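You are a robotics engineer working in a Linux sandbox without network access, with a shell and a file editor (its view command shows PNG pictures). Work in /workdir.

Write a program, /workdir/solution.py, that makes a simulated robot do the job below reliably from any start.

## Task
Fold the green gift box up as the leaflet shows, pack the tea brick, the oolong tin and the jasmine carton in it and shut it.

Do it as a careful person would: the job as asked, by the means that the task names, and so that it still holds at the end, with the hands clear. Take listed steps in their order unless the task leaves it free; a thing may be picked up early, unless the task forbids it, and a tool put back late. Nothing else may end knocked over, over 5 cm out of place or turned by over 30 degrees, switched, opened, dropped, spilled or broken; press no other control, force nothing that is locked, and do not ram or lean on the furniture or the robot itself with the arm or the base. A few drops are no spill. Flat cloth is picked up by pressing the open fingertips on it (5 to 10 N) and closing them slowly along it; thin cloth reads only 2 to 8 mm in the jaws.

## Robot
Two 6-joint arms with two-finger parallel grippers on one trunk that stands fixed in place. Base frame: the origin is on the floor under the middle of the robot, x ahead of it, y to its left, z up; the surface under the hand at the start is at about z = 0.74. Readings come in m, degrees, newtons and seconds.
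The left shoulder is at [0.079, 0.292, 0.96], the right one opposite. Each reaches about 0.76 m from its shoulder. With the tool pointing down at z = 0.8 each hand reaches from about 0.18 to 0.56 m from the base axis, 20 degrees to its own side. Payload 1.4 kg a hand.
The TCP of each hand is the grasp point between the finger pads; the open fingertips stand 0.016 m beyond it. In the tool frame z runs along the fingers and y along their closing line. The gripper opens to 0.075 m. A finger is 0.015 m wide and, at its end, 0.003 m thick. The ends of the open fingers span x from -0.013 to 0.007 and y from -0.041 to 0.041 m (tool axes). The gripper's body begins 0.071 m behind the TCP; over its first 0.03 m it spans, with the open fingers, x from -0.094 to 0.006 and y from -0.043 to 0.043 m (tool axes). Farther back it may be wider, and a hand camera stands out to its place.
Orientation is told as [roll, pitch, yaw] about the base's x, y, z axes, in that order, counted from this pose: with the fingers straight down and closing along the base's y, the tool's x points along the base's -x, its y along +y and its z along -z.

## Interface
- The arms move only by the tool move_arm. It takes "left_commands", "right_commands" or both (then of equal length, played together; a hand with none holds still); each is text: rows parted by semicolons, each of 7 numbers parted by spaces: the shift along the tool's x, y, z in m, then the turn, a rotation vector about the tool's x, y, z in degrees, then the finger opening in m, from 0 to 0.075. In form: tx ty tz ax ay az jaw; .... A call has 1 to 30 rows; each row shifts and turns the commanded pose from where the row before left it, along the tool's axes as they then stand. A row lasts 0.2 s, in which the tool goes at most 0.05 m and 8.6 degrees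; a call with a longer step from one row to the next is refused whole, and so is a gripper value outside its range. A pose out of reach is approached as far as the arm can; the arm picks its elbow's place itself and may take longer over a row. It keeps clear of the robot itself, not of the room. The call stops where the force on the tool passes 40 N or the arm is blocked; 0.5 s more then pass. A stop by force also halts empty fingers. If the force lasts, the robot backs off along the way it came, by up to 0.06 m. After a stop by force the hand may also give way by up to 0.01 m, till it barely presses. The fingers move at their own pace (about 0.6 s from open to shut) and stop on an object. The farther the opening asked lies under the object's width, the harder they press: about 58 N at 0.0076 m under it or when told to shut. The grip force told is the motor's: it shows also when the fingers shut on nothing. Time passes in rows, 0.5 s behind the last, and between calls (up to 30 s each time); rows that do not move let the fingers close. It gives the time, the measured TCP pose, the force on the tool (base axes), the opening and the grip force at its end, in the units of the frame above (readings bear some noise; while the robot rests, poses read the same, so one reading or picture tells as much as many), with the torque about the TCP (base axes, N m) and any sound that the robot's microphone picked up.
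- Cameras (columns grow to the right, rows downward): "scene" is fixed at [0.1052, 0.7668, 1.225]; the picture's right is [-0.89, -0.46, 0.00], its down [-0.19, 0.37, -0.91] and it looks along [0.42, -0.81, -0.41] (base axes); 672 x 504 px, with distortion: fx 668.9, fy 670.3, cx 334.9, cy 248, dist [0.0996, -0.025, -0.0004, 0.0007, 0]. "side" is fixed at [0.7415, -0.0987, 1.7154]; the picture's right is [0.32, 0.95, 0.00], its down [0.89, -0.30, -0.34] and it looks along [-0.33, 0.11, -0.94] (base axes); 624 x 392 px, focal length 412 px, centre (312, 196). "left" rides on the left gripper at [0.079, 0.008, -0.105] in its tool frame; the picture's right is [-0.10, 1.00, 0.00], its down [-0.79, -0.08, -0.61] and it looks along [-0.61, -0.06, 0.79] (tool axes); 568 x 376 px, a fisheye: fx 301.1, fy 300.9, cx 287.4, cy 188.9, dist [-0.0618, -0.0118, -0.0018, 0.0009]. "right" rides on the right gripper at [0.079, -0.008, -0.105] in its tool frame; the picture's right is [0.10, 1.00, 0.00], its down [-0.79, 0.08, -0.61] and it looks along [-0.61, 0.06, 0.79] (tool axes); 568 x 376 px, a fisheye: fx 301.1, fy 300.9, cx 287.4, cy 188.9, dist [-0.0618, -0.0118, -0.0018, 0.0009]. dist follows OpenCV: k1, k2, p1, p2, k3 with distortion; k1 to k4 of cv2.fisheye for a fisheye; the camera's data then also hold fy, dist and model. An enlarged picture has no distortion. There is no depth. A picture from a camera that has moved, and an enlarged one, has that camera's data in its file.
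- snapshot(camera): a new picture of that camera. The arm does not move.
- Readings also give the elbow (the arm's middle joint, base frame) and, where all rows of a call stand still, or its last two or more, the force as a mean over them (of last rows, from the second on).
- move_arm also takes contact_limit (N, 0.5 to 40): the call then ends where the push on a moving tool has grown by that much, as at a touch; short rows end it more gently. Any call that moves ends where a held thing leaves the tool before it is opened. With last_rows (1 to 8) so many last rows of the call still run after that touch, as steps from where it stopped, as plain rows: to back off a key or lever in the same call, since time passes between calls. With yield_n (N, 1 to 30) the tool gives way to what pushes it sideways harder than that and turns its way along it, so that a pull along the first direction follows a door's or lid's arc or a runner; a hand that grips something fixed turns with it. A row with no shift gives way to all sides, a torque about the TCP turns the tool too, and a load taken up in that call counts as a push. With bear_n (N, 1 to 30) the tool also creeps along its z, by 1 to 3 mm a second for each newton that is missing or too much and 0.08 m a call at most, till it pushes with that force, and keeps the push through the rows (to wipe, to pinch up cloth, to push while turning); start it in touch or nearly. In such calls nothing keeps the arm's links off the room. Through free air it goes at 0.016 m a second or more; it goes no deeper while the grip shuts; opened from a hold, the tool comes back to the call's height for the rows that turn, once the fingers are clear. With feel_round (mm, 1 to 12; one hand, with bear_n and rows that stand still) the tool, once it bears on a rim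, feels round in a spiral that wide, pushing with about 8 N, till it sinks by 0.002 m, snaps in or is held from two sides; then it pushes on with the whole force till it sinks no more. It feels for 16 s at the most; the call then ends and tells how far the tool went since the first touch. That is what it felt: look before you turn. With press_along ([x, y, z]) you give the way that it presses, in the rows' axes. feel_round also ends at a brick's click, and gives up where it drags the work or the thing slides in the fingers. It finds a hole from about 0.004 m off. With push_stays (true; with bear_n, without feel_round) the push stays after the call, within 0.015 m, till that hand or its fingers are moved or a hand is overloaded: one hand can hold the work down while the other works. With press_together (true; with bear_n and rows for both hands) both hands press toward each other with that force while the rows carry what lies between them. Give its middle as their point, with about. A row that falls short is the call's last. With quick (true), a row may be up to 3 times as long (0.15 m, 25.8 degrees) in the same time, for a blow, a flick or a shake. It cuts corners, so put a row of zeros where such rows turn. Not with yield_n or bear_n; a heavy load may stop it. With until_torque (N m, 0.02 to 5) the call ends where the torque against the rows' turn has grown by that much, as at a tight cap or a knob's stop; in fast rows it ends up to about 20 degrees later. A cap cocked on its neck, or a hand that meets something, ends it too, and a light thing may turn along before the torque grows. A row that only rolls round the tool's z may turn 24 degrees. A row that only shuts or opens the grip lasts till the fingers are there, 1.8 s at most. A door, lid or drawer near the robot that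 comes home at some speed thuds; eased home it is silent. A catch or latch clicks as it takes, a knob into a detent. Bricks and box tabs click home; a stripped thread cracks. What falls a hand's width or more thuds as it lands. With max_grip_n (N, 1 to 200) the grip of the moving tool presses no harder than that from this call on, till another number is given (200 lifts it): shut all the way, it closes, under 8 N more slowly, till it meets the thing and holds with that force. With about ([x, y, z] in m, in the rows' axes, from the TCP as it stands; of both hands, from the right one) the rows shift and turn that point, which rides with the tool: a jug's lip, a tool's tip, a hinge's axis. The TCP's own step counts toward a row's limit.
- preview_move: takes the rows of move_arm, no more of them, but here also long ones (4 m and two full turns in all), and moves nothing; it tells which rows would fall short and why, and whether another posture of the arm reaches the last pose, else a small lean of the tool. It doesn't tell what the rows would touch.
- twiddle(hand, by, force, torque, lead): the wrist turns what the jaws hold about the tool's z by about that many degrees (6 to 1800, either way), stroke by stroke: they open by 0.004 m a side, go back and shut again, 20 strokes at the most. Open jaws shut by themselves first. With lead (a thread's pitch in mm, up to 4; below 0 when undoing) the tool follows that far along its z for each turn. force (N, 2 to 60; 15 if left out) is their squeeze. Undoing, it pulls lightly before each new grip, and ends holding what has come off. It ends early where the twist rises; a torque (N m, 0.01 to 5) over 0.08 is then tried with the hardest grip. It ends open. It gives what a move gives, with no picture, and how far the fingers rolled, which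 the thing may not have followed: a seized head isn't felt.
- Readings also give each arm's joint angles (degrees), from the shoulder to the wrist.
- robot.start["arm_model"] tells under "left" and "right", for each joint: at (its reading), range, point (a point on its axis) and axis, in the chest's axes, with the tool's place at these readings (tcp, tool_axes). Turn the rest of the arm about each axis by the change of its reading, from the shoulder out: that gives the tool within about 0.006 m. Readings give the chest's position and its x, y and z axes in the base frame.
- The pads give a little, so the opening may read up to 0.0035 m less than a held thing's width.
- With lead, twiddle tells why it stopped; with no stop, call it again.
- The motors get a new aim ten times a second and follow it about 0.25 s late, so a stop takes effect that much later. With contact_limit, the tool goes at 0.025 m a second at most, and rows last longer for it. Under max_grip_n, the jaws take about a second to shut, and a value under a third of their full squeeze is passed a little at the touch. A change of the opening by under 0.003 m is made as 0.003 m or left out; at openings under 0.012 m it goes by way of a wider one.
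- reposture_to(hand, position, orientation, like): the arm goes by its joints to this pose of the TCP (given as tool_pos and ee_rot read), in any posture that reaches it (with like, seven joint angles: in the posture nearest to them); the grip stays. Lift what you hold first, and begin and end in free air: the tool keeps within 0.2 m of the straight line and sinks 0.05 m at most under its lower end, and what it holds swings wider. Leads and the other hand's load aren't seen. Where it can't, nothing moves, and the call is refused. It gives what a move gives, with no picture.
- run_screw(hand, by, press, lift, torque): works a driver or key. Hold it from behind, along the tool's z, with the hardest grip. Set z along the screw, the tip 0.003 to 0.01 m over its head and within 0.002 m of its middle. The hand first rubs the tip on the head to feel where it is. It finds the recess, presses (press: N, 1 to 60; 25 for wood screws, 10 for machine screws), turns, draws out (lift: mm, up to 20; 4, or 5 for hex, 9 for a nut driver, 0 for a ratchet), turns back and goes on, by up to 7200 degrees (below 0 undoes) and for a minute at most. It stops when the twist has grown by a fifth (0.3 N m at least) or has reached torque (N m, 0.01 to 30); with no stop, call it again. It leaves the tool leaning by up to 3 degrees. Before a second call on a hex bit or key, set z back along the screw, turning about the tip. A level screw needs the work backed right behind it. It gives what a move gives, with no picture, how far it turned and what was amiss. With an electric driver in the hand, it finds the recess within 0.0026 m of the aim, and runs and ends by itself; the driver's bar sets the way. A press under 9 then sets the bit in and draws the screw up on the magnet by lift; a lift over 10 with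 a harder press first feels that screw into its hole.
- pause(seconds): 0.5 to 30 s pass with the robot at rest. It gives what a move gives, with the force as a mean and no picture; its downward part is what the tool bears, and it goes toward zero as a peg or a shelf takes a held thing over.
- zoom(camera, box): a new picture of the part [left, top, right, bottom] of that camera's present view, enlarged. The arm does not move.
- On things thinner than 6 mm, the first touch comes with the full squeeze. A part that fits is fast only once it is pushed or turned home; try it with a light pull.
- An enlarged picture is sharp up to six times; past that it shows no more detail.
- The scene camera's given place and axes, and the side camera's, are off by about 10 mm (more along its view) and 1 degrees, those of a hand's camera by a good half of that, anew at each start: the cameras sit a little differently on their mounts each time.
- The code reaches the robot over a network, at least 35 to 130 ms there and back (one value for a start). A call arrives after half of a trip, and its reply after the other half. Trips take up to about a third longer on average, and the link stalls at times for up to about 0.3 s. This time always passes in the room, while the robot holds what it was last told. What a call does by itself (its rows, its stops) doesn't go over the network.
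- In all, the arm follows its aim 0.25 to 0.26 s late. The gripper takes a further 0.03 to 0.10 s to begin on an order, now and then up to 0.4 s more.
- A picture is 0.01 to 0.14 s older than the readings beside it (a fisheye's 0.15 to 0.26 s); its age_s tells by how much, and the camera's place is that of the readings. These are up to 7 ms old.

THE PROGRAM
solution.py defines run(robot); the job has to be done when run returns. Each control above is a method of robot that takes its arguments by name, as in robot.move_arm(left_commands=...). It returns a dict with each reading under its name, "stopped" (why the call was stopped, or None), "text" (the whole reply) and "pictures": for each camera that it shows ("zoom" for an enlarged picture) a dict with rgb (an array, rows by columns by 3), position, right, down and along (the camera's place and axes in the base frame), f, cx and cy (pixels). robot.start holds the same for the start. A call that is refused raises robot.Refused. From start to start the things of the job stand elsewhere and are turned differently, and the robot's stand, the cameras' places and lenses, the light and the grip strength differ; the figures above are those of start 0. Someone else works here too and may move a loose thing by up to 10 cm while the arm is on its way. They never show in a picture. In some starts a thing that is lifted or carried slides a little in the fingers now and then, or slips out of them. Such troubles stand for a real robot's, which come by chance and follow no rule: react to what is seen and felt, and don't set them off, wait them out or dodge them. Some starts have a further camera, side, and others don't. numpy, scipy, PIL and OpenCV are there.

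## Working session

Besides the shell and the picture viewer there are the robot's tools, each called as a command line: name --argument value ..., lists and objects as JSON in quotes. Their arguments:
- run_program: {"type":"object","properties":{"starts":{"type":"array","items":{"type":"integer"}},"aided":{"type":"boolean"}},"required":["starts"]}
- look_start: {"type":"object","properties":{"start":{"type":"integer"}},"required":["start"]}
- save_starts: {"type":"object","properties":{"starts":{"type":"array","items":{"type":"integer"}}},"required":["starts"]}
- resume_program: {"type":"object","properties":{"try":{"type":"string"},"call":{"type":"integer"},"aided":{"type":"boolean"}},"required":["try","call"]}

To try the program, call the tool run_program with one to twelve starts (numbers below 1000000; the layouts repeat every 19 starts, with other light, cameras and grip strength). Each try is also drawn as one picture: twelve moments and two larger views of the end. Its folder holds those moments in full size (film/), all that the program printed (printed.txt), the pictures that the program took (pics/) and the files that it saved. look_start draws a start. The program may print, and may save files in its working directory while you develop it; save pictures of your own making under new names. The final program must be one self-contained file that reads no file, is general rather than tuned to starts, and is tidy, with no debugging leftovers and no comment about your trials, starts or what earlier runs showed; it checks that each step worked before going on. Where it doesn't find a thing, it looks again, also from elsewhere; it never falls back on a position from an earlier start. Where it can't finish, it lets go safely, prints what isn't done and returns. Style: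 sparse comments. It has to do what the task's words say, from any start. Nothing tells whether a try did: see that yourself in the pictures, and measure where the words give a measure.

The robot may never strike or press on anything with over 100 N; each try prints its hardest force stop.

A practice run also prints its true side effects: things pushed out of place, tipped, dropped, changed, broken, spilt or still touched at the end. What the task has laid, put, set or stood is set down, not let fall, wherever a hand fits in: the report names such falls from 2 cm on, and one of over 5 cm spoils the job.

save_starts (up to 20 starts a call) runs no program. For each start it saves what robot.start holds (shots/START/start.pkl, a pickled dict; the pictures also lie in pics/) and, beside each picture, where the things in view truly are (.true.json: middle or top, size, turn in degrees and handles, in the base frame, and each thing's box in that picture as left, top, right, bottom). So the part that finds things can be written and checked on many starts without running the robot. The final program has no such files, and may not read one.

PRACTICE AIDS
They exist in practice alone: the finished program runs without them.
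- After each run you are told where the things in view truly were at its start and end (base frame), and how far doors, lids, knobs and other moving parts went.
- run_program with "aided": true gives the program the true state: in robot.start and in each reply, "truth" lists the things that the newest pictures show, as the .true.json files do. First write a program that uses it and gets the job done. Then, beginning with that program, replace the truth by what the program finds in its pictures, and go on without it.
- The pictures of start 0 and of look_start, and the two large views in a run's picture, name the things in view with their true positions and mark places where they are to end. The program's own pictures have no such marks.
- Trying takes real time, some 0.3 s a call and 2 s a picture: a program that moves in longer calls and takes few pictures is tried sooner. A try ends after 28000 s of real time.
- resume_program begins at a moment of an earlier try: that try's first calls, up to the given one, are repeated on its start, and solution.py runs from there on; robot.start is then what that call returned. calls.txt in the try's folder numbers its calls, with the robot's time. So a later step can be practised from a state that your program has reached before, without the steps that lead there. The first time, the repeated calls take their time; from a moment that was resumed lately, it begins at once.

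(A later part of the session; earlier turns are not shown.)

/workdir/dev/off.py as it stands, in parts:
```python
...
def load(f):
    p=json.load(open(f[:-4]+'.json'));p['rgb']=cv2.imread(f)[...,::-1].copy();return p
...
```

```bash
cd /workdir/dev; cat s7_fold.py dbg.py x8.py x2.py mk.sh tr.sh dry.py
```

```text
class Folder(Job):
    def crease(self, name):
        return Crease(self.box, name, self.angles)

    def pinch(self, hand, name, length, tilt, pitch=0, x=0.):
        """Takes a lying panel between its crease and its edge and tips the hand to raise it."""
        crease, arm = self.crease(name), self.arms[hand]
        inside = min((OPEN - length) * 0.6, 0.013)

        def way(tip, width, inside, press=0., lift=0., jaw=None, share=0.):
            R = crease.astride(90 + tip, pitch)
            inner = finger(R, -crease.out, width)
            way = Way(R, crease.point(180, inside, x) + (HALF + lift) * Z, -press * Z, jaw, inner)
            way.at = inner + (TIP - inner) * share
            return way

        self.go({hand: [way(-3, OPEN, inside, lift=0.065, jaw=OPEN), way(-3, OPEN, inside, lift=0.004)]})
        self.settle(hand)
        self.go({hand: way(-3, OPEN, inside, 22, share=0.2)}, step=0.01)
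        self.go({hand: way(-3, length + inside - 0.002, inside - 0.002, 22, jaw=0.03, share=0.2)}, hold=5, max_grip_n=16)
        held = arm.width > length * np.cos(np.radians(self.angles[name])) - 0.008
        for tip, grip in ((10, 16), (tilt, 22 if tilt > 16 else 16)):
            held = held and self.go({hand: way(tip, arm.width, 0.003, 21)}, step=0.005, turn=3, max_grip_n=grip)
        if held:
            self.call('pause', seconds=4)
        else:
            tilt = 0
        self.go({hand: way(tilt, OPEN, 0.006, 2, jaw=OPEN)}, hold=2)
        self.go({hand: [way(0, OPEN, inside, lift=0.01), way(0, OPEN, inside, lift=0.08)]}, max_grip_n=200)
        return held

    def sweep(self, hand, crease, start, end, way, force=0., inward=0., stride=10):
        """Pushes a panel round along way(angle), harder wherever it lags, and tells how far it got."""
        arm, angle = self.arms[hand], start
        for _ in range(20):
            asked = min(angle + stride, end + 1)
            aim, normal = way(asked), crease.ray(asked + 90)
            aim.force = force * (normal - inward * crease.ray(asked))
            if not self.go({hand: aim}, step=0.012):
                break
            lag = (apply(aim.pose, aim.at) - arm.place(aim.at)) @ normal
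            angle = asked - np.degrees(lag / crease.radius(arm.place(aim.at)))
            if angle > end - 1.5 or arm.push(aim.at) @ normal > 20:
                break
            force = max(force + min(lag / arm.give(normal, aim.at), 4), 0)
        return angle

    def fold_back_wall(self, end):
        """The left hand holds the base while the right one gets under the lid and lays the back wall over."""
        crease, rest = self.crease('back'), self.angles['back']
        lying = rest < 45

        def holder(lift, press=0.):
            spot = crease.point(180, 0.07 if lying else 0.097, 0.01)
            return Way(crease.astride(124 if lying else 142, 10), spot + (HALF + lift) * Z, -press * Z, 0)

        def under(radius, angle, tool, force=0., gap=0.):
            return Way(crease.astride(tool, 10), crease.point(angle, radius, 0.01, 0.004 + gap), force * crease.ray(angle + 90), 0)

        def pusher(angle, radius=0.046, force=0., gap=0.):
            return under(radius, angle, np.interp(angle, (65, 110, 155), (28, 32, 68)), force, gap)

        self.go({LEFT: [holder(0.08), holder(0.01)]})
        self.go({LEFT: holder(0, 12 if lying else 9)}, step=0.01)
        if lying:
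            self.go({RIGHT: [under(0.25, 18, 40), under(0.235, 2.2, 40)]})
            self.settle(RIGHT)
            self.go({RIGHT: [under(0.2, 2.2, 40), under(0.185, 15, 33, 2), under(0.15, 35, 28, 2),
                             under(0.09, 52, 25, 2), pusher(65, 0.036, 2)]}, step=0.015)
        else:
            self.go({RIGHT: [under(0.2, 30, 35), pusher(rest, 0.045, gap=0.02), pusher(rest, gap=0.005)]})
            self.settle(RIGHT)
        reached = self.sweep(RIGHT, crease, max(rest, 70), 122 if lying else end, pusher)
        self.call('pause', seconds=4 if lying else 8)
        self.go({RIGHT: [pusher(angle) for angle in np.linspace(reached, 60, 6)] + [under(0.2, 30, 35)]}, step=0.015)
        self.go({LEFT: [holder(0.002), holder(0.06)]}, step=0.015)

    def fold_front_wall(self, end):
        """The left hand takes the front wall by its faces and lays it over; the right one keeps the box from sliding."""
        crease, back, rest = self.crease('front'), self.crease('back'), self.angles['front']

        def grip(angle, radius=0.043, jaw=0., down=0.):
            return Way(crease.astride(max(angle, 38), 22), crease.point(angle, radius, 0.015), -down * Z, jaw)

        def pusher(angle, tool=None, jaw=0.03):
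            R = crease.astride(tool or np.interp(angle, (120, 155), (95, 72)), 22)
            return Way(R, crease.point(angle, 0.046, 0.015, 0.002), jaw=jaw, at=finger(R, crease.out, jaw))

        def stop(gap, lift, force=(0, 0, 0)):
            return Way(back.astride(33, 10), back.point(0, 0.004 + gap, 0.015) + lift * Z, force, 0)

        self.go({LEFT: [grip(max(rest, 50), 0.12, 0.026), grip(rest, 0.075, 0.026), grip(rest, jaw=0.026)],
                 RIGHT: [stop(0.12, 0.1), stop(0.03, 0.02), stop(0.008, 0.004)]})
        self.settle(LEFT, RIGHT)
        self.go({LEFT: grip(max(rest, 38), down=4)}, hold=4)
        self.go({LEFT: [grip(a, down=np.interp(a, (40, 90, 118), (5, 8, 12))) for a in np.linspace(max(rest, 38), 118, 7)]},
                step=0.008, turn=5)
        self.go({RIGHT: [stop(0, 0.002, -2 * back.out), stop(0, 0, -3 * back.out - 6 * Z)]}, step=0.005)
        self.go({LEFT: [pusher(120, 116, 0.012), pusher(120, 116, 0.012), pusher(122)]}, turn=5)
        reached = self.sweep(LEFT, crease, 122, end, pusher, 1.5, 0.15)
        self.call('pause', seconds=8)
        self.go({LEFT: [pusher(a) for a in np.linspace(reached, 95, 5)] + [grip(90, jaw=0.03), grip(90, 0.1, 0.03)]}, step=0.012)
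        self.go({RIGHT: [stop(0.006, 0.006), stop(0.12, 0.1)]})

    def at(self, x, y, z=0.):
        return apply(self.box, (x, y, z))

    def aim(self, along, stalk):
        return attitude(self.box[:3, :3] @ along, self.box[:3, :3] @ stalk)

    def turn_box(self, goal):
        """The right hand takes the front wall by its faces and slides the box round to the goal."""
        crease, start = self.crease('front'), self.box
        turn = wrap(yaw_of(goal) - yaw_of(start))

        def way(share, lift=0., jaw=0.):
            box = pose(rot(Z, turn * share) @ start[:3, :3], start[:3, 3] + share * (goal - start)[:3, 3])
            spot = apply(box @ inv(start), crease.point(self.angles['front'], 0.042)) + 0.04 * box[:3, 0]
            return Way(attitude(-Z, box[:3, 0]), spot + lift * Z, jaw=jaw)

        self.travel({RIGHT: way(0, 0.06, 0.035)})
        self.go({RIGHT: way(0, jaw=0.035)})
        self.settle(RIGHT)
        self.jaws(RIGHT, 0)
        held = self.arms[RIGHT].width > 0.001
        if held:
            self.go({RIGHT: [way(u) for u in np.linspace(0, 1, 6)]}, step=0.015, turn=6)
            self.box = goal
        self.jaws(RIGHT, 0.035)
        self.go({RIGHT: way(float(held), 0.09, 0.035)})
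        return held

    def hold_base(self, side, x=0.025, jaw=0.054):
        """The hand on this side pins the base, its open jaws propping the long walls; returns the ways that let go."""
        hand, R = RIGHT if side > 0 else LEFT, self.aim((-side * 0.5, 0, -1), side * X)

        def way(back, lift, jaw, press=0.):
            return Way(R, self.at(side * (x + back), 0, 0.003 + lift), -press * Z, jaw, TIP + 0.006 * X)

        self.travel({hand: way(0.07, 0.1, 0.03)})
        self.go({hand: way(0, 0.008, 0.03)})
        self.settle(hand)
        self.go({hand: way(0, -0.001, jaw, 3)}, step=0.005)
        self.go({hand: way(0, 0, jaw, 21)}, step=0.01)
        return {hand: [way(0, 0, jaw, 2), way(0, 0.012, 0.03), way(0.07, 0.1, 0.03)]}

    def fold_ear(self, name, end, nudge=False):
        """A fingertip swings the ear round past its place, so that it springs back to a right angle."""
        (kind, side), crease, rest = name, self.crease(name), self.angles[name]
        hand, back = RIGHT if side > 0 else LEFT, kind == 'back ear'

        def way(angle, gap=0., lift=0.):
            yaw = np.interp(angle, (-25, 60, 152), (-10, 5, 42) if back else (5, -5, -15))
            roll = np.interp(angle, (60, 152), (-45, -63)) if back else 0
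            along = rot(Z, -yaw * side) @ rot(Y, -side * (43 if back else 55)) @ (-side * X)
            R = self.aim(along, rot(along, roll * side) @ Z)
            p = crease.point(angle, 0.038, 0, np.interp(angle, (0, 90), (0.014, 0.005)) + gap)
            return Way(R, p + crease.ahead * (TABLE + 0.031 + lift - p[2]), jaw=0)

        self.travel({hand: way(rest, 0.03, 0.06)})
        self.go({hand: way(rest, 0.015)})
        self.go({hand: [way(a) for a in np.linspace(rest, end, 10)]}, step=0.012)
        self.settle(hand)
        self.call('pause', seconds=7)
        self.go({hand: [way(a) for a in np.linspace(end, 80, 5)] + [way(70, 0.02, 0.08)]}, step=0.015)

    def roll(self, side):
        """One hand tips the box by its front wall; the other gets under the side wall and rolls it into the slots."""
        hand, other = (RIGHT, LEFT)[::side]
        crease, front, rest = self.crease(('outer', side)), self.crease('front'), self.angles['front']

        def holder(angle, radius=0.03, jaw=0., tip=0., press=0.):
            across, heel = self.box[:3, 0] * side, self.at(0, 0.055)
            turn = rot(self.box[:3, 0], -tip)
            R = attitude(across * 0.5 - front.ray(angle), -across)
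            return Way(turn @ R, heel + turn @ (front.point(angle, radius) - across * 0.045 - heel), -press * Z, jaw)

        def scoop(radius, lift):
            return Way(crease.astride(38, 20), crease.point(0, radius, -0.02) + lift * Z, jaw=0)

        def way(outer, top, inner, tool, jaw=None, radius=0.04, force=0., lift=0.):
            fold = Crease(self.box, ('inner', side), {('outer', side): outer, ('top', side): top})
            R, p = crease.astride(tool, 20), fold.point(inner, radius, -0.02, 0.002)
            if jaw is None:
                jaw = ((crease.origin - p) @ crease.out + HALF) / np.sin(np.radians(tool))
            return Way(R, p + lift * Z, force * fold.ray(inner + 80), jaw, finger(R, -crease.out, jaw))

        def nudge(angle, x=0.112):
            return Way(crease.astride(38), self.crease('back').point(angle, 0.112, 0, 0.008) + x * crease.out, jaw=0)

        behind = min(self.angles['back'], 80) - 9
        self.travel({other: holder(rest, 0.09, 0.035), hand: nudge(behind, 0.16)})
        self.go({other: holder(rest, jaw=0.035), hand: nudge(behind)})
        self.settle(other)
        self.jaws(other, 0)
        self.go({other: [holder(91), holder(91, press=8)]}, step=0.008)
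        self.go({hand: nudge(99)}, step=0.012, hold=3)
        self.go({hand: [nudge(behind), nudge(behind, 0.16), scoop(0.15, 0.05), scoop(0.14, 0.004)]})
        self.settle(hand)
        self.go({other: [holder(90), holder(90, tip=13)]}, step=0.008)
        self.go({hand: scoop(0.11, 0.003)}, step=0.012)
        self.go({other: [holder(90, press=2), holder(90, press=14)]}, step=0.008)
        self.go({hand: [way(15, 4, 4, 35, 0), way(35, 7, 7, 33, 0), way(55, 8, 8, 33, 0, 0.035), way(75, 8, 8, 35, 0, 0.028),
                        way(90, 8, 8, 40, 0, 0.025), way(90, 20, 12, 50, 0, 0.025, 2), way(90, 35, 12, 65, 0, 0.025, 2)]}, step=0.012)
        self.go({hand: [way(90, 35, 12, 65, jaw, 0.025, 1) for jaw in np.linspace(0.004, 0.052, 13)]})
        self.go({hand: way(90, 68, 12, 70, 0.052, 0.025, 2)}, step=0.008)
        for hem in range(100, 181, 10):
            radius, tool = np.interp(hem, (110, 160), (0.027, 0.045)), np.interp(hem, (100, 140, 180), (74, 83, 90))
            self.go({hand: way(90, 90, hem - 90, tool, radius=radius, force=3)}, step=0.008)
        self.go({hand: way(90, 90, 90, 90, 0.006, 0.05)}, hold=3)
        self.go({hand: way(90, 90, 90, 90, 0.02, 0.05)}, hold=2)


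def finger(R, toward, width):
    """The inside of that fingertip which lies on the side `toward`, in tool axes."""
    return TIP + Y * np.sign(R[:, 1] @ toward) * width / 2


import pickle, time
np.set_printoptions(suppress=True, precision=4, linewidth=200)
CEN={'back wall':(0,.083),'front wall':(0,-.083),'left outer wall':(-.1225,0),'right outer wall':(.1225,0),'left wall top':(-.1548,0),'right wall top':(.1548,0),'left inner wall':(-.1866,0),'right inner wall':(.1866,0),'lid':(0,.1645),'left front ear':(-.1137,-.0817),'right front ear':(.1137,-.0817),'left back ear':(-.1137,.0817),'right back ear':(.1137,.0817)}
TN={'front wall':'front','back wall':'back','lid':'lid','tuck flap':'tuck'}
for w,s in (('left',-1),('right',1)):
    for a,b in (('front ear','front ear'),('back ear','back ear'),('outer wall','outer'),('wall top','top'),('inner wall','inner'),('lid wing','wing')): TN[w+' '+a]=(b,s)
def short(n): return n if isinstance(n,str) else 'LR'[n[1]>0]+{'front ear':'fe','back ear':'be'}.get(n[0],n[0][:3])
def fm(v,k='%.1f'): return ' '.join(k%x for x in np.ravel(v))
TOP=[c for c in (globals().get(n) for n in ('Job','Folder','Packer','Task')) if c][-1]
KEEP=['tr','fix','angles','fixed','home','items','reach']
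class Dbg(TOP):
    def __init__(s,robot):
        s.n=0;s.trace=[];s.log=[];s.tr={};s.live={};s.sides=['side'];super().__init__(robot);s.take(robot.start)
    def take(s,r):
        if r.get('truth'):
            s.live={t['name'].replace('green gift box ',''):t for t in r['truth']};s.tr.update(s.live)
    def call(s,control,**a):
        r=super().call(control,**a);s.n+=1;s.take(r)
        s.log.append(dict(n=s.n,control=control,args=a,reply={k:v for k,v in r.items() if k!='pictures'},box=s.box.copy(),extra={k:__import__('copy').deepcopy(getattr(s,k)) for k in KEEP if hasattr(s,k)},arms={h:dict(q=x.q,goal=x.goal,target=x.target,offset=x.offset,mount=x.mount,jaw=x.jaw,width=x.width) for h,x in s.arms.items()}))
        x=[l for l in r['text'].split('\n') if l.strip() and not l.startswith(('left_','right_','chest','clock')) and 'joints allow' not in l and 'stops so far' not in l]
        if x and control=='move_arm': print('TEXT #%d'%s.n,[l[:230] for l in x])
        return r
    def play(s,paths,**k):
        ok=super().play(paths,**k);f=__import__('sys')._getframe(1)
        while f.f_code.co_name in ('go','jaws','settle','<lambda>','sweep','travel'): f=f.f_back
        s.trace.append('#%d %s:%d '%(s.n,f.f_code.co_name,f.f_lineno)+' '.join('%s %s f %s g%.0f'%(h[0],fm(1e3*apply(inv(s.box),s.arms[h].place()),'%.0f'),fm(s.arms[h].push()@s.box[:3,:3],'%.0f'),1e3*s.arms[h].width) for h in paths)+('' if ok else ' STOP')+' | '+s.state())
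        return ok
    def cheat(s,tag=''):
        s.call('snapshot',camera='scene');L=s.live
        if 'side' in s.sides: s.call('snapshot',camera='side');s.live={**L,**s.live}
        s.live={**s.tr,**s.live}
        T=s.true_box()
        if not hasattr(s,'fix'): s.fix=s.box[:3,3]-T[:3,3]
        s.box=pose(p=s.fix)@T;s.angles.update(s.true_angles());print(tag,'#%d'%s.n,fm(T[:2,3]*1e3,'%.0f'),'%.0f'%yaw_of(T),s.state())
    def true_box(s):
        b=s.tr['green gift box'];return flat_pose(*b['centre'][:2],b['yaw'])
    def true_angles(s): return {TN[n]:t['now'] for n,t in s.tr.items() if n in TN}
    def state(s):
        o='';b=s.live.get('green gift box')
        if b:
            d=apply(inv(s.box),b['centre']+getattr(s,'fix',np.zeros(3)))-[0,0,HALF];y=wrap(b['yaw']-yaw_of(s.box))
            if np.abs(d).max()>0.0015 or abs(y)>1 or b['tilt']>0: o='BOX %s y%.0f t%.0f '%(fm(d*1e3,'%.0f'),y,b['tilt'])
        return o+' '.join('%s=%.0f'%(short(TN[n]),t['now']) for n,t in sorted(s.live.items()) if n in TN and abs(t['now'])>1.5)
    def show(s,h,tag='',at=TIP):
        print(tag,'#%d'%s.n,h[0],fm(1e3*apply(inv(s.box),s.arms[h].place(at)),'%.0f'),'| f',fm(s.arms[h].push(at)@s.box[:3,:3],'%.0f'),'g%.0f'%(1e3*s.arms[h].width),s.state())
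    def peek(s,c,p=(0,0,0.03),w=0.35):
        if not hasattr(s,'cams'): s.cams={}
        cam=s.cams.get(c) or s.call('snapshot',camera=c)['pictures'][c];s.cams[c]=cam
        d=apply(s.box,p)-cam['position'];u=cam['cx']+cam['f']*(d@cam['right'])/(d@cam['along']);v=cam['cy']+cam['f']*(d@cam['down'])/(d@cam['along'])
        H,W=cam['rgb'].shape[:2];w=w*cam['f']/(d@cam['along']);h=w*H/W
        u=np.clip(u,w/2,W-w/2);v=np.clip(v,h/2,H-h/2)
        return s.call('zoom',camera=c,box=[float(x) for x in (u-w/2,v-h/2,u+w/2,v+h/2)])
    def save(s): open('trace.txt','w').write('\n'.join(s.trace)+'\n');pickle.dump(dict(log=s.log,model=s.robot.start.get('arm_model')),open('log.pkl','wb'))
RESUME=None
class Proxy:
    def __init__(s,r,start): s._r=r;s.start=start
    def __getattr__(s,k): return getattr(s._r,k)
def run(robot):
    if RESUME: robot=Proxy(robot,{**RESUME['reply'],**robot.start,'arm_model':RESUME['model'],'chest position':[0,0,0.96]})
    b=Dbg(robot)
    if RESUME:
        b.take(RESUME['reply']);b.take(robot._r.start);e=RESUME['e'];b.n=e['n'];b.box=e['box'];b.__dict__.update({k:v for k,v in e.get('extra',{}).items() if k!='tr'});b.tr={**e.get('extra',{}).get('tr',{}),**b.tr}
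        for h,a in b.arms.items(): a.__dict__.update({k:v for k,v in e['arms'][h].items() if k not in ('q','width')})
    try: main(b)
    except GiveUp as e: print('GIVEUP',e,[(f.name,f.lineno) for f in __import__('traceback').extract_tb(e.__traceback__)][1:])
    finally: b.save()
def main(b):
    b.cheat()
    b.roll(1);b.peek('scene');b.peek('side');print([l for l in b.heard.split('\n') if 'click' in l or 'sound' in l or 'heard' in l])
def rep(b,t):
    T_=b.true_box();print(t,'#%d'%b.n,'est',fm(b.box[:3,3]*1e3),'%.1f'%yaw_of(b.box),'true',fm(T_[:2,3]*1e3),'%.0f'%yaw_of(T_),'misfit',fm(b.calibration.misfit))
def main(b):
    b.park(LEFT,RIGHT)
    B,score=find_blank([b.shoot('scene')])
    b.calibration.moved(B);b.calibrate(3);rep(b,'first')
    goal=flat_pose(0.38,0.0,180)
    for i in range(4):
        if np.linalg.norm((b.box-goal)[:2,3])<0.012 and abs(wrap(yaw_of(b.box)-180))<4: break
        b.slide_blank(goal);rep(b,'slid')
        b.park(LEFT,RIGHT);b.calibrate(1);rep(b,'seen')
    b.calibrate(7);rep(b,'cal')
    print('STATE',dict(box=b.box.round(5).tolist(),**{h:np.r_[a.offset,a.mount].round(5).tolist() for h,a in b.arms.items()}))
#!/bin/bash
# mk.sh FILE [RUN CALL]
cd /workdir/dev; cat s[0-9]*_*.py dbg.py xlib.py $1 > ../solution.py
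if [ -n "$2" ]; then python3 - $2 $3 >> ../solution.py <<'P'
import sys,glob,pickle,base64,zlib
L=pickle.load(open(glob.glob('/workdir/runs/%03d_*'%int(sys.argv[1]))[0]+'/log.pkl','rb'));n=int(sys.argv[2])
e=[x for x in L['log'] if x['n']==n][0];r={}
for x in L['log']:
    if x['n']<=n: r.update(x['reply'])
r['truth']=list({t['name']:t for x in L['log'] if x['n']<=n for t in x['reply'].get('truth') or []}.values())
print('RESUME=pickle.loads(__import__("zlib").decompress(__import__("base64").b64decode(%r)))'%base64.b64encode(zlib.compress(pickle.dumps(dict(e=e,reply=r,model=L['model'])))).decode())
P
fi
python3 -c "import ast;ast.parse(open('../solution.py').read())"
#!/bin/bash
# trace of the last run; angles are shown only when they change
d=$(ls -d /workdir/runs/* | sort | tail -1); python3 - $d/trace.txt ${1:-0} ${2:-99999} <<'P'
import sys,re
last={};box=''
for l in open(sys.argv[1]):
    if '|' not in l: continue
    a,b=l.rstrip().split('|');n=int(a.split()[0][1:]);ch=[]
    for k,v in re.findall(r'(\w+)=(-?\d+)',b):
        if abs(last.get(k,0)-int(v))>1: ch.append(k+'='+v);last[k]=int(v)
    m=re.search(r'BOX.*? t\d+',b);bx=m.group(0) if m and m.group(0)!=box else '';box=m.group(0) if m else box
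    if int(sys.argv[2])<=n<=int(sys.argv[3]): print(re.sub(r'fold_|_wall','',a).replace('-0 ','0 ')+'|',bx,*ch)
P
# dry run of solution.py on a kinematic stand-in: finds python errors and unreachable poses
import sys,pickle,numpy as np,io,contextlib,os
os.chdir('/tmp');G={};exec(open('/workdir/solution.py').read(),G);globals().update({k:v for k,v in G.items() if not k.startswith('__')})
S=pickle.load(open('/workdir/shots/1/start.pkl','rb'))
class Fake:
    class Refused(Exception): pass
    def __init__(s):
        s.start=dict(S);R=G['RESUME']
        if R: s.start.update(R['reply']);s.start['arm_model']=R['model']
        s.a={h:Arm(h,s.start) for h in (LEFT,RIGHT)}
        if R:
            for h in s.a: s.a[h].q=R['e']['arms'][h]['goal']
        s.M={h:a.chain.fk(a.q) for h,a in s.a.items()}
    def reply(s,text=''):
        r=dict(text=text,stopped=None,pictures={})
        for h,a in s.a.items():
            M=a.chain.fk(a.q);r[h+'_tool_pos']=M[:3,3];r[h+'_ee_rot']=Rotation.from_matrix(M[:3,:3]@DOWN).as_euler('xyz',degrees=True)
            r[h+'_joint angles']=np.insert(np.degrees(a.q),2,0);r[h+'_grip_width']=a.width;r[h+'_finger_force']=10;r[h+'_contact_force']=[0,0,0]
        return r
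    def move_arm(s,left_commands=None,right_commands=None,**k):
        t=''
        for h,c in ((LEFT,left_commands),(RIGHT,right_commands)):
            for row in (c or '').split(';') if c else []:
                v=np.array(row.split(),float);assert 0<=v[6]<=.075 and np.linalg.norm(v[:3])<=.05 and np.linalg.norm(v[3:6])<=8.6,v
                s.M[h]=s.M[h]@twist(np.r_[v[:3],np.radians(v[3:6])]);a=s.a[h];a.q,m=a.chain.ik(s.M[h],a.q);a.width=max(v[6],.003)
                if m>1e-3: t=h+' hand out of reach';s.M[h]=a.chain.fk(a.q)
        return s.reply(t)
    def snapshot(s,camera): return {**s.reply(),'pictures':{camera:S['pictures'][camera]}}
    def zoom(s,camera,box): return {**s.reply(),'pictures':{'zoom':S['pictures']['scene']}}
    def pause(s,seconds): return s.reply()
class A(dict):
    def __missing__(s,k): return float(sys.argv[1]) if len(sys.argv)>1 else 40.
G['Dbg'].true_angles=lambda s:A();G['Dbg'].true_box=lambda s:s.box
buf=io.StringIO()
try:
    with contextlib.redirect_stdout(buf): G['run'](Fake())
finally:
    L=buf.getvalue().split('\n');bad=[i for i,l in enumerate(L) if 'GIVEUP' in l or 'TEXT' in l]
    print('dry: %d lines'%len(L),[L[max(i-1,0)][:60]+' >> '+L[i][:150] for i in bad[:4]])
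```

```bash
cd /workdir/dev; cat t8.py t10.py off.py z.py v.py; ./tr.sh | tail -40; ls ../runs | tail -3; ls ../runs/051*/ ; cat ../shots/1/pics/*scene.true.json | python3 -c "
import sys,json
d=json.load(sys.stdin)
d=d if isinstance(d,list) else d.get('things',d)
for t in d: print(t)
"
```

```text
from off import *
class Off(TOP):
    "prints per go(): worst margins"
    def __init__(s,B,ang): s.box=B;s.angles=dict.fromkeys(NAMES,0.);s.angles.update(ang);s.arms=ARMS;s.cur={};s.rows={}
    def go(s,ways,**k):
        f=sys._getframe(1);key='%s:%d'%(f.f_code.co_name,f.f_lineno)
        for h,w in ways.items():
            for x in (w if isinstance(w,list) else [w]):
                if x.jaw is None: x.jaw=s.arms[h].jaw
                s.arms[h].jaw=x.jaw
                s.cur[h]=x;r=check(s.box,s.cur,s.angles,quiet=True);s.rows.setdefault((key,h),[]).append((r[h],r.get('gap',9)))
                if r[h]: s.arms[h].q=s.arms[h].goal=r[h]['q']
        return True
    travel=go
    def report(s):
        for (key,h),R in s.rows.items():
            ok=[r for r,g in R if r]
            if not ok: print(key,h[0],'UNREACH');continue
            D={}
            for r in ok:
                for n,d in r['D'].items(): D[n]=min(D.get(n,9),d)
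            m=np.min([r['mar'] for r in ok],0)
            print(key,h[0],'UNREACH%d'%(len(R)-len(ok)) if len(ok)<len(R) else '','mar J%d:%.0f'%(m.argmin()+1,m.min()),'trunk %.0f z %.0f/%.0f gap %.0f'%tuple(1e3*min(v) for v in ([r['trunk'] for r in ok],[r['zf'] for r in ok],[r['zb'] for r in ok],[g for r,g in R])),' '.join('%s:%.0f'%(short(n),1e3*d) for n,d in D.items() if d<.006))
        s.rows={}
    def settle(s,*a): pass
    def call(s,*a,**k): pass
    def jaws(s,h,j,**k): s.arms[h].jaw=j;return True
if __name__=='__main__':
    ang={'front':88,'back':86}
    for s in (-1,1): ang['front ear',s]=-20;ang['back ear',s]=-25
    o=Off(flat_pose(.37,0,-90),ang)
    o.hold_base(-1);o.fold_ear(('back ear',1),152);o.report();o.fold_ear(('front ear',1),152);o.report()
from t8 import *
ang={'front':90,'back':80}
for s in (-1,1): ang['front ear',s]=88;ang['back ear',s]=88
o=Off(flat_pose(.372,0,-90),ang)
o.roll(1);o.report()
# offline: solution parts + collision model
import glob,pickle,json,os,sys
for f in sorted(glob.glob('/workdir/dev/s[0-9]*_*.py')): exec(open(f).read())
exec(open('/workdir/dev/dbg.py').read());exec(open('/workdir/dev/xlib.py').read())
from scipy.spatial import cKDTree,ConvexHull
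from mont import mont
def load(f):
    p=json.load(open(f[:-4]+'.json'));p['rgb']=cv2.imread(f)[...,::-1].copy();return p
def rundir(n=None):
    return sorted(glob.glob('/workdir/runs/*'),key=lambda s:int(os.path.basename(s).split('_')[0]))[-1] if n is None else glob.glob(f'/workdir/runs/{n:03d}_*')[0]
def pics(n,kind=''): return sorted(glob.glob(rundir(n)+f'/pics/*{kind}.png'),key=lambda s:int(os.path.basename(s).split('_')[0]))
def getlog(n=None): return pickle.load(open(rundir(n)+'/log.pkl','rb'))
def start(i): return pickle.load(open(f'/workdir/shots/{i}/start.pkl','rb'))
def hullpts(V,d=0.005):
    V=np.array(V,float);H=ConvexHull(V);out=[]
    for s in H.simplices:
        a,b,c=V[s];n=int(max(np.linalg.norm(b-a),np.linalg.norm(c-a),np.linalg.norm(c-b))/d)+1
        out+=[a+(b-a)*i/n+(c-a)*j/n for i in range(n+1) for j in range(n+1-i)]
    out=np.array(out);_,k=np.unique(np.round(out/(d*0.5)).astype(int),axis=0,return_index=True)
    return np.r_[out[k],V]
def cyl(a,b,r,d=0.008):
    a,b=np.array(a,float),np.array(b,float);z=unit(b-a);x=unit(np.cross(z,[.3,.5,.8]));y=np.cross(z,x);t=np.arange(0,6.283,d/r)
    ring=np.outer(np.cos(t),x)+np.outer(np.sin(t),y)
    return np.concatenate([p+ring*r for p in np.linspace(a,b,int(np.linalg.norm(b-a)/d)+2)]+[p+ring[::2]*r*k for p in (a,b) for k in (.3,.65)])
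def box3(x,y,z): return [(a,b,c) for a in x for b in y for c in z]
TH=lambda z:np.interp(16-z,[0,26,60,71],[2.4,6.5,21,22])
def fing(poly): return hullpts([(x/1e3,y/1e3,z/1e3) for x,z in poly for y in (0,TH(z))],0.003)
FING=np.r_[fing([(5.5,16),(-6,16),(-38,-10),(6,-10)]),fing([(6,-10),(-38,-10),(-60,-27),(-60,-55),(7,-55)]),fing([(-60,-27),(-94,-39),(-94,-55),(-60,-55)])]
BODY=np.r_[hullpts(box3((-.094,.006),(-.043,.043),(-.055,-.082)),.007),cyl((-.044,0,-.082),(-.044,0,-.195),.029),cyl((-.02,0,-.118),(.08,0,-.118),.005,.005),
   hullpts(np.array(box3((-.012,.012),(-.012,.012),(-.012,.012)))@rot(Y,38).T+(.087,0,-.116),.006)]
def handpts(M,jaw): return apply(M,np.r_[FING+(0,jaw/2,0),FING*(1,-1,1)-(0,jaw/2,0),BODY])
def armpts(ch,q,jaw):
    M,J,P=ch.full(q);A=J[3:].T;c=apply(M,(-.044,0,-.165));up=unit(P[3]-c);f=unit(P[3]-P[2]);n=np.cross(f,A[3]);
    return np.r_[handpts(M,jaw),cyl(c+A[4]*np.sign(A[4]@(P[4]-c))*0.028,c+A[4]*np.sign(A[4]@(P[4]-c))*0.068,.031),cyl(c+unit(P[4]-c)*.045,P[3]+unit(P[4]-c)*.02,.025),
        cyl(P[3]-A[3]*.036,P[3]+A[3]*.036,.032),cyl(P[2]+n*.045,P[3],.033,.012),cyl(P[1],P[2],.04,.015)]
def paneldist(P,ang):
    "P in box frame -> {panel: signed distance}"
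    F=panel_frames(ang);out={}
    for n,(_,_,_,poly) in PANELS.items():
        Q=apply(inv(F[n]),P);dz=np.abs(Q[:,2]-HALF)-HALF;k=dz<0.03
        if not k.any(): continue
        Q=Q[k,:2];a=poly.astype(float);e=np.roll(a,-1,0)-a;t=np.clip(((Q[:,None]-a)*e).sum(2)/(e*e).sum(1),0,1)
        d=np.linalg.norm(Q[:,None]-a-t[...,None]*e,axis=2).min(1)
        y0,y1=a[:,1],(a+e)[:,1];cr=((y0>Q[:,1:])!=(y1>Q[:,1:]))&(Q[:,:1]<a[:,0]+e[:,0]*(Q[:,1:]-y0)/np.where(e[:,1]==0,1,e[:,1]))
        d=np.where(cr.sum(1)%2==1,-d,d);z=dz[k]
        out[n]=np.where((d<0)&(z<0),np.maximum(d,z),np.hypot(np.maximum(d,0),np.maximum(z,0))).min()
    return out
def trunkdist(P):
    d=np.maximum(np.abs(P-(0.06,0,0.875))-(0.09,0.37,0.025),0);return np.linalg.norm(d,axis=1).min()
S8=start(8);ARMS={h:Arm(h,S8) for h in (LEFT,RIGHT)}
def check(B,ways,ang={},tag='',near=0.006,quiet=False):
    pts={};o=[];res={}
    for h,w in ways.items():
        a=ARMS[h];q,miss=a.chain.ik(w.pose,a.target)
        if miss>1e-3: q,miss=a.chain.ik(w.pose,a.chain.rest)
        if miss>1e-3: o.append(f'{h[0]} UNREACH {miss*1e3:.0f} q {fm(np.degrees(q),"%.0f")}');res[h]=None;continue
        a.target=q;P=armpts(a.chain,q,w.jaw or 0);qc=q+a.lead(q,w.force,w.at);pts[h]=np.r_[P,armpts(a.chain,qc,w.jaw or 0)] if w.force.any() else P;mar=np.degrees(np.minimum(qc-a.chain.limits[:,0],a.chain.limits[:,1]-qc))
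        nb=len(FING)*2;D=paneldist(apply(inv(B),P[:nb+len(BODY)]),ang);tr=trunkdist(pts[h][np.linalg.norm(pts[h][:,:2]-(.07,.3*a.side),axis=1)>.11]);zb=P[nb:,2].min()-TABLE
        res[h]=dict(q=q,mar=mar,D=D,trunk=tr,zb=zb,zf=P[:nb,2].min()-TABLE)
        o.append(f'{h[0]} q {fm(np.degrees(q),"%.0f")} mar {mar.min():.0f} trunk {tr*1e3:.0f} z {res[h]["zf"]*1e3:.0f}/{zb*1e3:.0f} xmax {P[:,0].max():.2f} '+' '.join(f'{short(n)}:{d*1e3:.0f}' for n,d in D.items() if d<near))
    if len(pts)==2: res['gap']=cKDTree(pts[LEFT]).query(pts[RIGHT][::3])[0].min();o.append('gap %.0f'%(1e3*res['gap']))
    if not quiet: print(tag,' | '.join(o))
    return res
def draw(B,ways,ang,eye=(-.3,-.35,.3),size=420):
    e=np.array(eye);z=unit(np.array([0,0.02,.05])-e);x=unit(np.cross(z,Z));C=pose(np.c_[x,np.cross(z,x),z],e);im=np.full((size,size,3),235,np.uint8);items=[]
    pr=lambda P:(lambda Q:(Q[:,:2]/Q[:,2:]*size*1.3+size/2,Q[:,2]))(apply(inv(C),P));F=panel_frames(ang)
    for n,(_,_,_,poly) in PANELS.items():
        g=np.stack(np.meshgrid(np.arange(poly[:,0].min(),poly[:,0].max(),.0012),np.arange(poly[:,1].min(),poly[:,1].max(),.0012)),-1).reshape(-1,2)
        d=np.array([cv2.pointPolygonTest(poly,(float(a),float(b)),True) for a,b in g]);g=g[d>=0];d=d[d>=0]
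        uv,dep=pr(apply(F[n],np.c_[g,np.full(len(g),HALF)]));sh=90+110*abs(F[n][:3,2]@unit([.3,-.5,.8]))
        items+=[(b,tuple(a.astype(int)),(60,sh,60) if dd>.0012 else (0,40,0)) for a,b,dd in zip(uv,dep,d)]
    for h,w in ways.items():
        a=ARMS[h];q,_=a.chain.ik(w.pose,a.target);uv,dep=pr(apply(inv(B),armpts(a.chain,q,w.jaw or 0)))
        items+=[(b,tuple(a.astype(int)),(200,60,60) if h==LEFT else (60,60,200)) for a,b in zip(uv,dep) if b>0.05]
    for _,p,c in sorted(items,key=lambda t:-t[0]): cv2.circle(im,p,1,c,-1)
    return im
# montage of the zooms (or other kind) of a run: z.py RUN KIND COLS SCALE [slice]
import sys,glob,os
from mont import *
a=sys.argv[1:]+[None]*5
d=sorted(glob.glob('/workdir/runs/*'),key=lambda s:int(os.path.basename(s).split('_')[0]))[-1] if a[0]=='.' else glob.glob(f'/workdir/runs/{int(a[0]):03d}_*')[0]
f=sorted(glob.glob(d+'/pics/*%s.png'%a[1]),key=lambda s:int(os.path.basename(s).split('_')[0]))
if a[4]: f=eval('f['+a[4]+']')
ims=[(255*(cv2.imread(x)/255.)**0.7).astype(np.uint8) for x in f]
mont(ims,int(a[2]),float(a[3]),'/workdir/view/a.png',[os.path.basename(x)[:-4] for x in f]);print(d,len(f))
import sys,glob,os
from mont import *
a=sys.argv[1:]
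d=sorted(glob.glob('/workdir/runs/*'),key=lambda s:int(os.path.basename(s).split('_')[0]))[-1] if not a or a[0]=='.' else glob.glob(f'/workdir/runs/{int(a[0]):03d}_*')[0]
f=sorted(glob.glob(d+'/pics/*.png'),key=lambda s:int(os.path.basename(s).split('_')[0]))
f=[x for x in f if not os.path.basename(x).startswith('000')]
if len(a)>1: f=eval('f['+a[1]+']') if ':' in a[1] else [x for x in f if int(os.path.basename(x).split('_')[0]) in eval('['+a[1]+']')]
cols=int(a[2]) if len(a)>2 else 3;sc=float(a[3]) if len(a)>3 else 0.7
ims=[(255*(cv2.imread(x)/255.)**0.7).astype(np.uint8) for x in f]
mont(ims,cols,sc,'/workdir/view/a.png',[os.path.basename(x)[:-4] for x in f]);print(d,len(f))
#275 roll:875 r 76 -21 83 f -3 0 -2 g0 | BOX -2 0 1 y1 t0 front=90 Lbe=85 Lfe=90 Rbe=90 Rfe=90 Rinn=12 Rout=90 Rtop=28
#276 roll:877 r 90 -19 78 f 0 0 -2 g52 |  back=87 Rtop=37
#277 roll:878 r 81 -19 65 f 0 0 -4 g52 |  Rtop=60
#278 roll:881 r 78 -20 53 f 0 0 -4 g37 |  Rtop=88
#279 roll:881 r 79 -20 49 f 0 0 -3 g34 |  Rout=88 Rtop=98
#280 roll:881 r 81 -20 45 f 0 0 -6 g37 |  Rinn=20
#281 roll:881 r 80 -20 38 f 1 0 -4 g37 |  Rinn=32
#282 roll:881 r 83 -20 31 f 1 0 -4 g35 |  Rinn=46
#283 roll:881 r 85 -20 25 f 2 0 -4 g30 |  Rinn=57
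#284 roll:881 r 85 -21 21 f 2 0 -4 g26 |  Rinn=62
#285 roll:881 r 84 -21 20 f 3 1 -5 g21 | BOX -2 0 -0 y1 t0 Rinn=68 Rtop=94
#287 play:469 l -48 -53 28 f 0 0 -12 g3 r 92 -19 17 f 2 0 -3 g11 |  Rinn=98 Rout=90 Rtop=82
#287 roll:881 r 92 -19 17 f 2 0 -3 g11 | 
#288 roll:882 r 89 -20 17 f -1 1 -6 g9 | 
#289 roll:883 r 94 -20 14 f -1 1 -3 g20 | 
049_start1
050_start1
051_start1
calls.txt
film
film.png
log.pkl
pics
printed.txt
solution.py
trace.txt
{'name': 'green gift box', 'centre': [0.416, -0.169, 0.741], 'size': [0.186, 0.108, 0.003], 'yaw': 175.0, 'tilt': 0, 'foot_top_z': [0.74, 0.743], 'box': [361, 285, 511, 327]}
{'name': 'tea brick', 'centre': [0.422, 0.198, 0.75], 'size': [0.04, 0.07, 0.02], 'yaw': -94.0, 'tilt': 0, 'foot_top_z': [0.74, 0.76], 'box': [248, 373, 326, 420]}
{'name': 'green gift box inside', 'top': [0.415, -0.173, 0.743], 'size': [0.142, 0.081], 'yaw': 175.0}
{'name': 'oolong tin', 'centre': [0.396, 0.279, 0.751], 'size': [0.04, 0.07, 0.022], 'yaw': -149.0, 'tilt': 0, 'foot_top_z': [0.74, 0.762], 'box': [229, 407, 284, 470]}
{'name': 'jasmine carton', 'centre': [0.462, -0.5, 0.751], 'size': [0.04, 0.07, 0.022], 'yaw': 97.0, 'tilt': 0, 'foot_top_z': [0.74, 0.762], 'box': [460, 240, 502, 258]}
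{'name': 'green gift box right back ear', 'centre': [0.296, -0.241, 0.741], 'handles': [[0.278, -0.236, 0.741]], 'moves': 'turns', 'axis': [0.08, 1.0, 0.0], 'pivot': [0.319, -0.245, 0.741], 'now': 0.0, 'shut_open': [90.0, 0.0], 'box': [511, 295, 555, 311]}
{'name': 'green gift box right outer wall', 'centre': [0.294, -0.159, 0.741], 'moves': 'turns', 'axis': [0.08, 1.0, 0.0], 'pivot': [0.323, -0.161, 0.741], 'now': -0.0, 'shut_open': [90.0, 0.0], 'box': [481, 305, 555, 337]}
{'name': 'green gift box back wall', 'centre': [0.409, -0.252, 0.741], 'moves': 'turns', 'axis': [-1.0, 0.08, 0.0], 'pivot': [0.411, -0.223, 0.741], 'now': -0.0, 'shut_open': [90.0, 0.0], 'box': [401, 277, 524, 305]}
{'name': 'green gift box right lid wing', 'centre': [0.299, -0.325, 0.741], 'handles': [[0.278, -0.334, 0.741]], 'moves': 'turns', 'axis': [0.08, 1.0, 0.0], 'pivot': [0.32, -0.324, 0.741], 'now': 0.0, 'shut_open': [90.0, 0.0], 'box': [521, 280, 570, 296]}
{'name': 'green gift box right wall top', 'centre': [0.261, -0.156, 0.741], 'moves': 'turns', 'axis': [0.08, 1.0, 0.0], 'pivot': [0.265, -0.156, 0.741], 'now': 0.0, 'shut_open': [90.0, 0.0], 'box': [524, 313, 557, 337]}
{'name': 'green gift box right inner wall', 'centre': [0.23, -0.153, 0.741], 'handles': [[0.209, -0.152, 0.741]], 'moves': 'turns', 'axis': [0.08, 1.0, 0.0], 'pivot': [0.258, -0.156, 0.741], 'now': 0.0, 'shut_open': [90.0, 0.0], 'box': [531, 314, 577, 343]}
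{'name': 'green gift box lid', 'centre': [0.402, -0.333, 0.741], 'moves': 'turns', 'axis': [-1.0, 0.08, 0.0], 'pivot': [0.406, -0.281, 0.741], 'now': -0.0, 'shut_open': [90.0, 0.0], 'box': [423, 265, 544, 294]}
{'name': 'green gift box right front ear', 'centre': [0.309, -0.078, 0.741], 'handles': [[0.291, -0.081, 0.741]], 'moves': 'turns', 'axis': [0.08, 1.0, 0.0], 'pivot': [0.333, -0.078, 0.741], 'now': -0.0, 'shut_open': [90.0, 0.0], 'box': [459, 326, 514, 345]}
{'name': 'green gift box front wall', 'centre': [0.423, -0.087, 0.741], 'moves': 'turns', 'axis': [1.0, -0.08, 0.0], 'pivot': [0.42, -0.115, 0.741], 'now': 0.0, 'shut_open': [90.0, 0.0], 'box': [340, 303, 478, 341]}
{'name': 'green gift box tuck flap', 'centre': [0.395, -0.41, 0.741], 'handles': [[0.394, -0.428, 0.741]], 'moves': 'turns', 'axis': [-1.0, 0.08, 0.0], 'pivot': [0.398, -0.385, 0.741], 'now': -0.0, 'shut_open': [90.0, 0.0], 'box': [454, 260, 548, 278]}
{'name': 'green gift box left back ear', 'centre': [0.522, -0.26, 0.741], 'handles': [[0.541, -0.258, 0.741]], 'moves': 'turns', 'axis': [-0.08, -1.0, 0.0], 'pivot': [0.498, -0.26, 0.741], 'now': 0.0, 'shut_open': [90.0, 0.0], 'box': [377, 275, 416, 286]}
```

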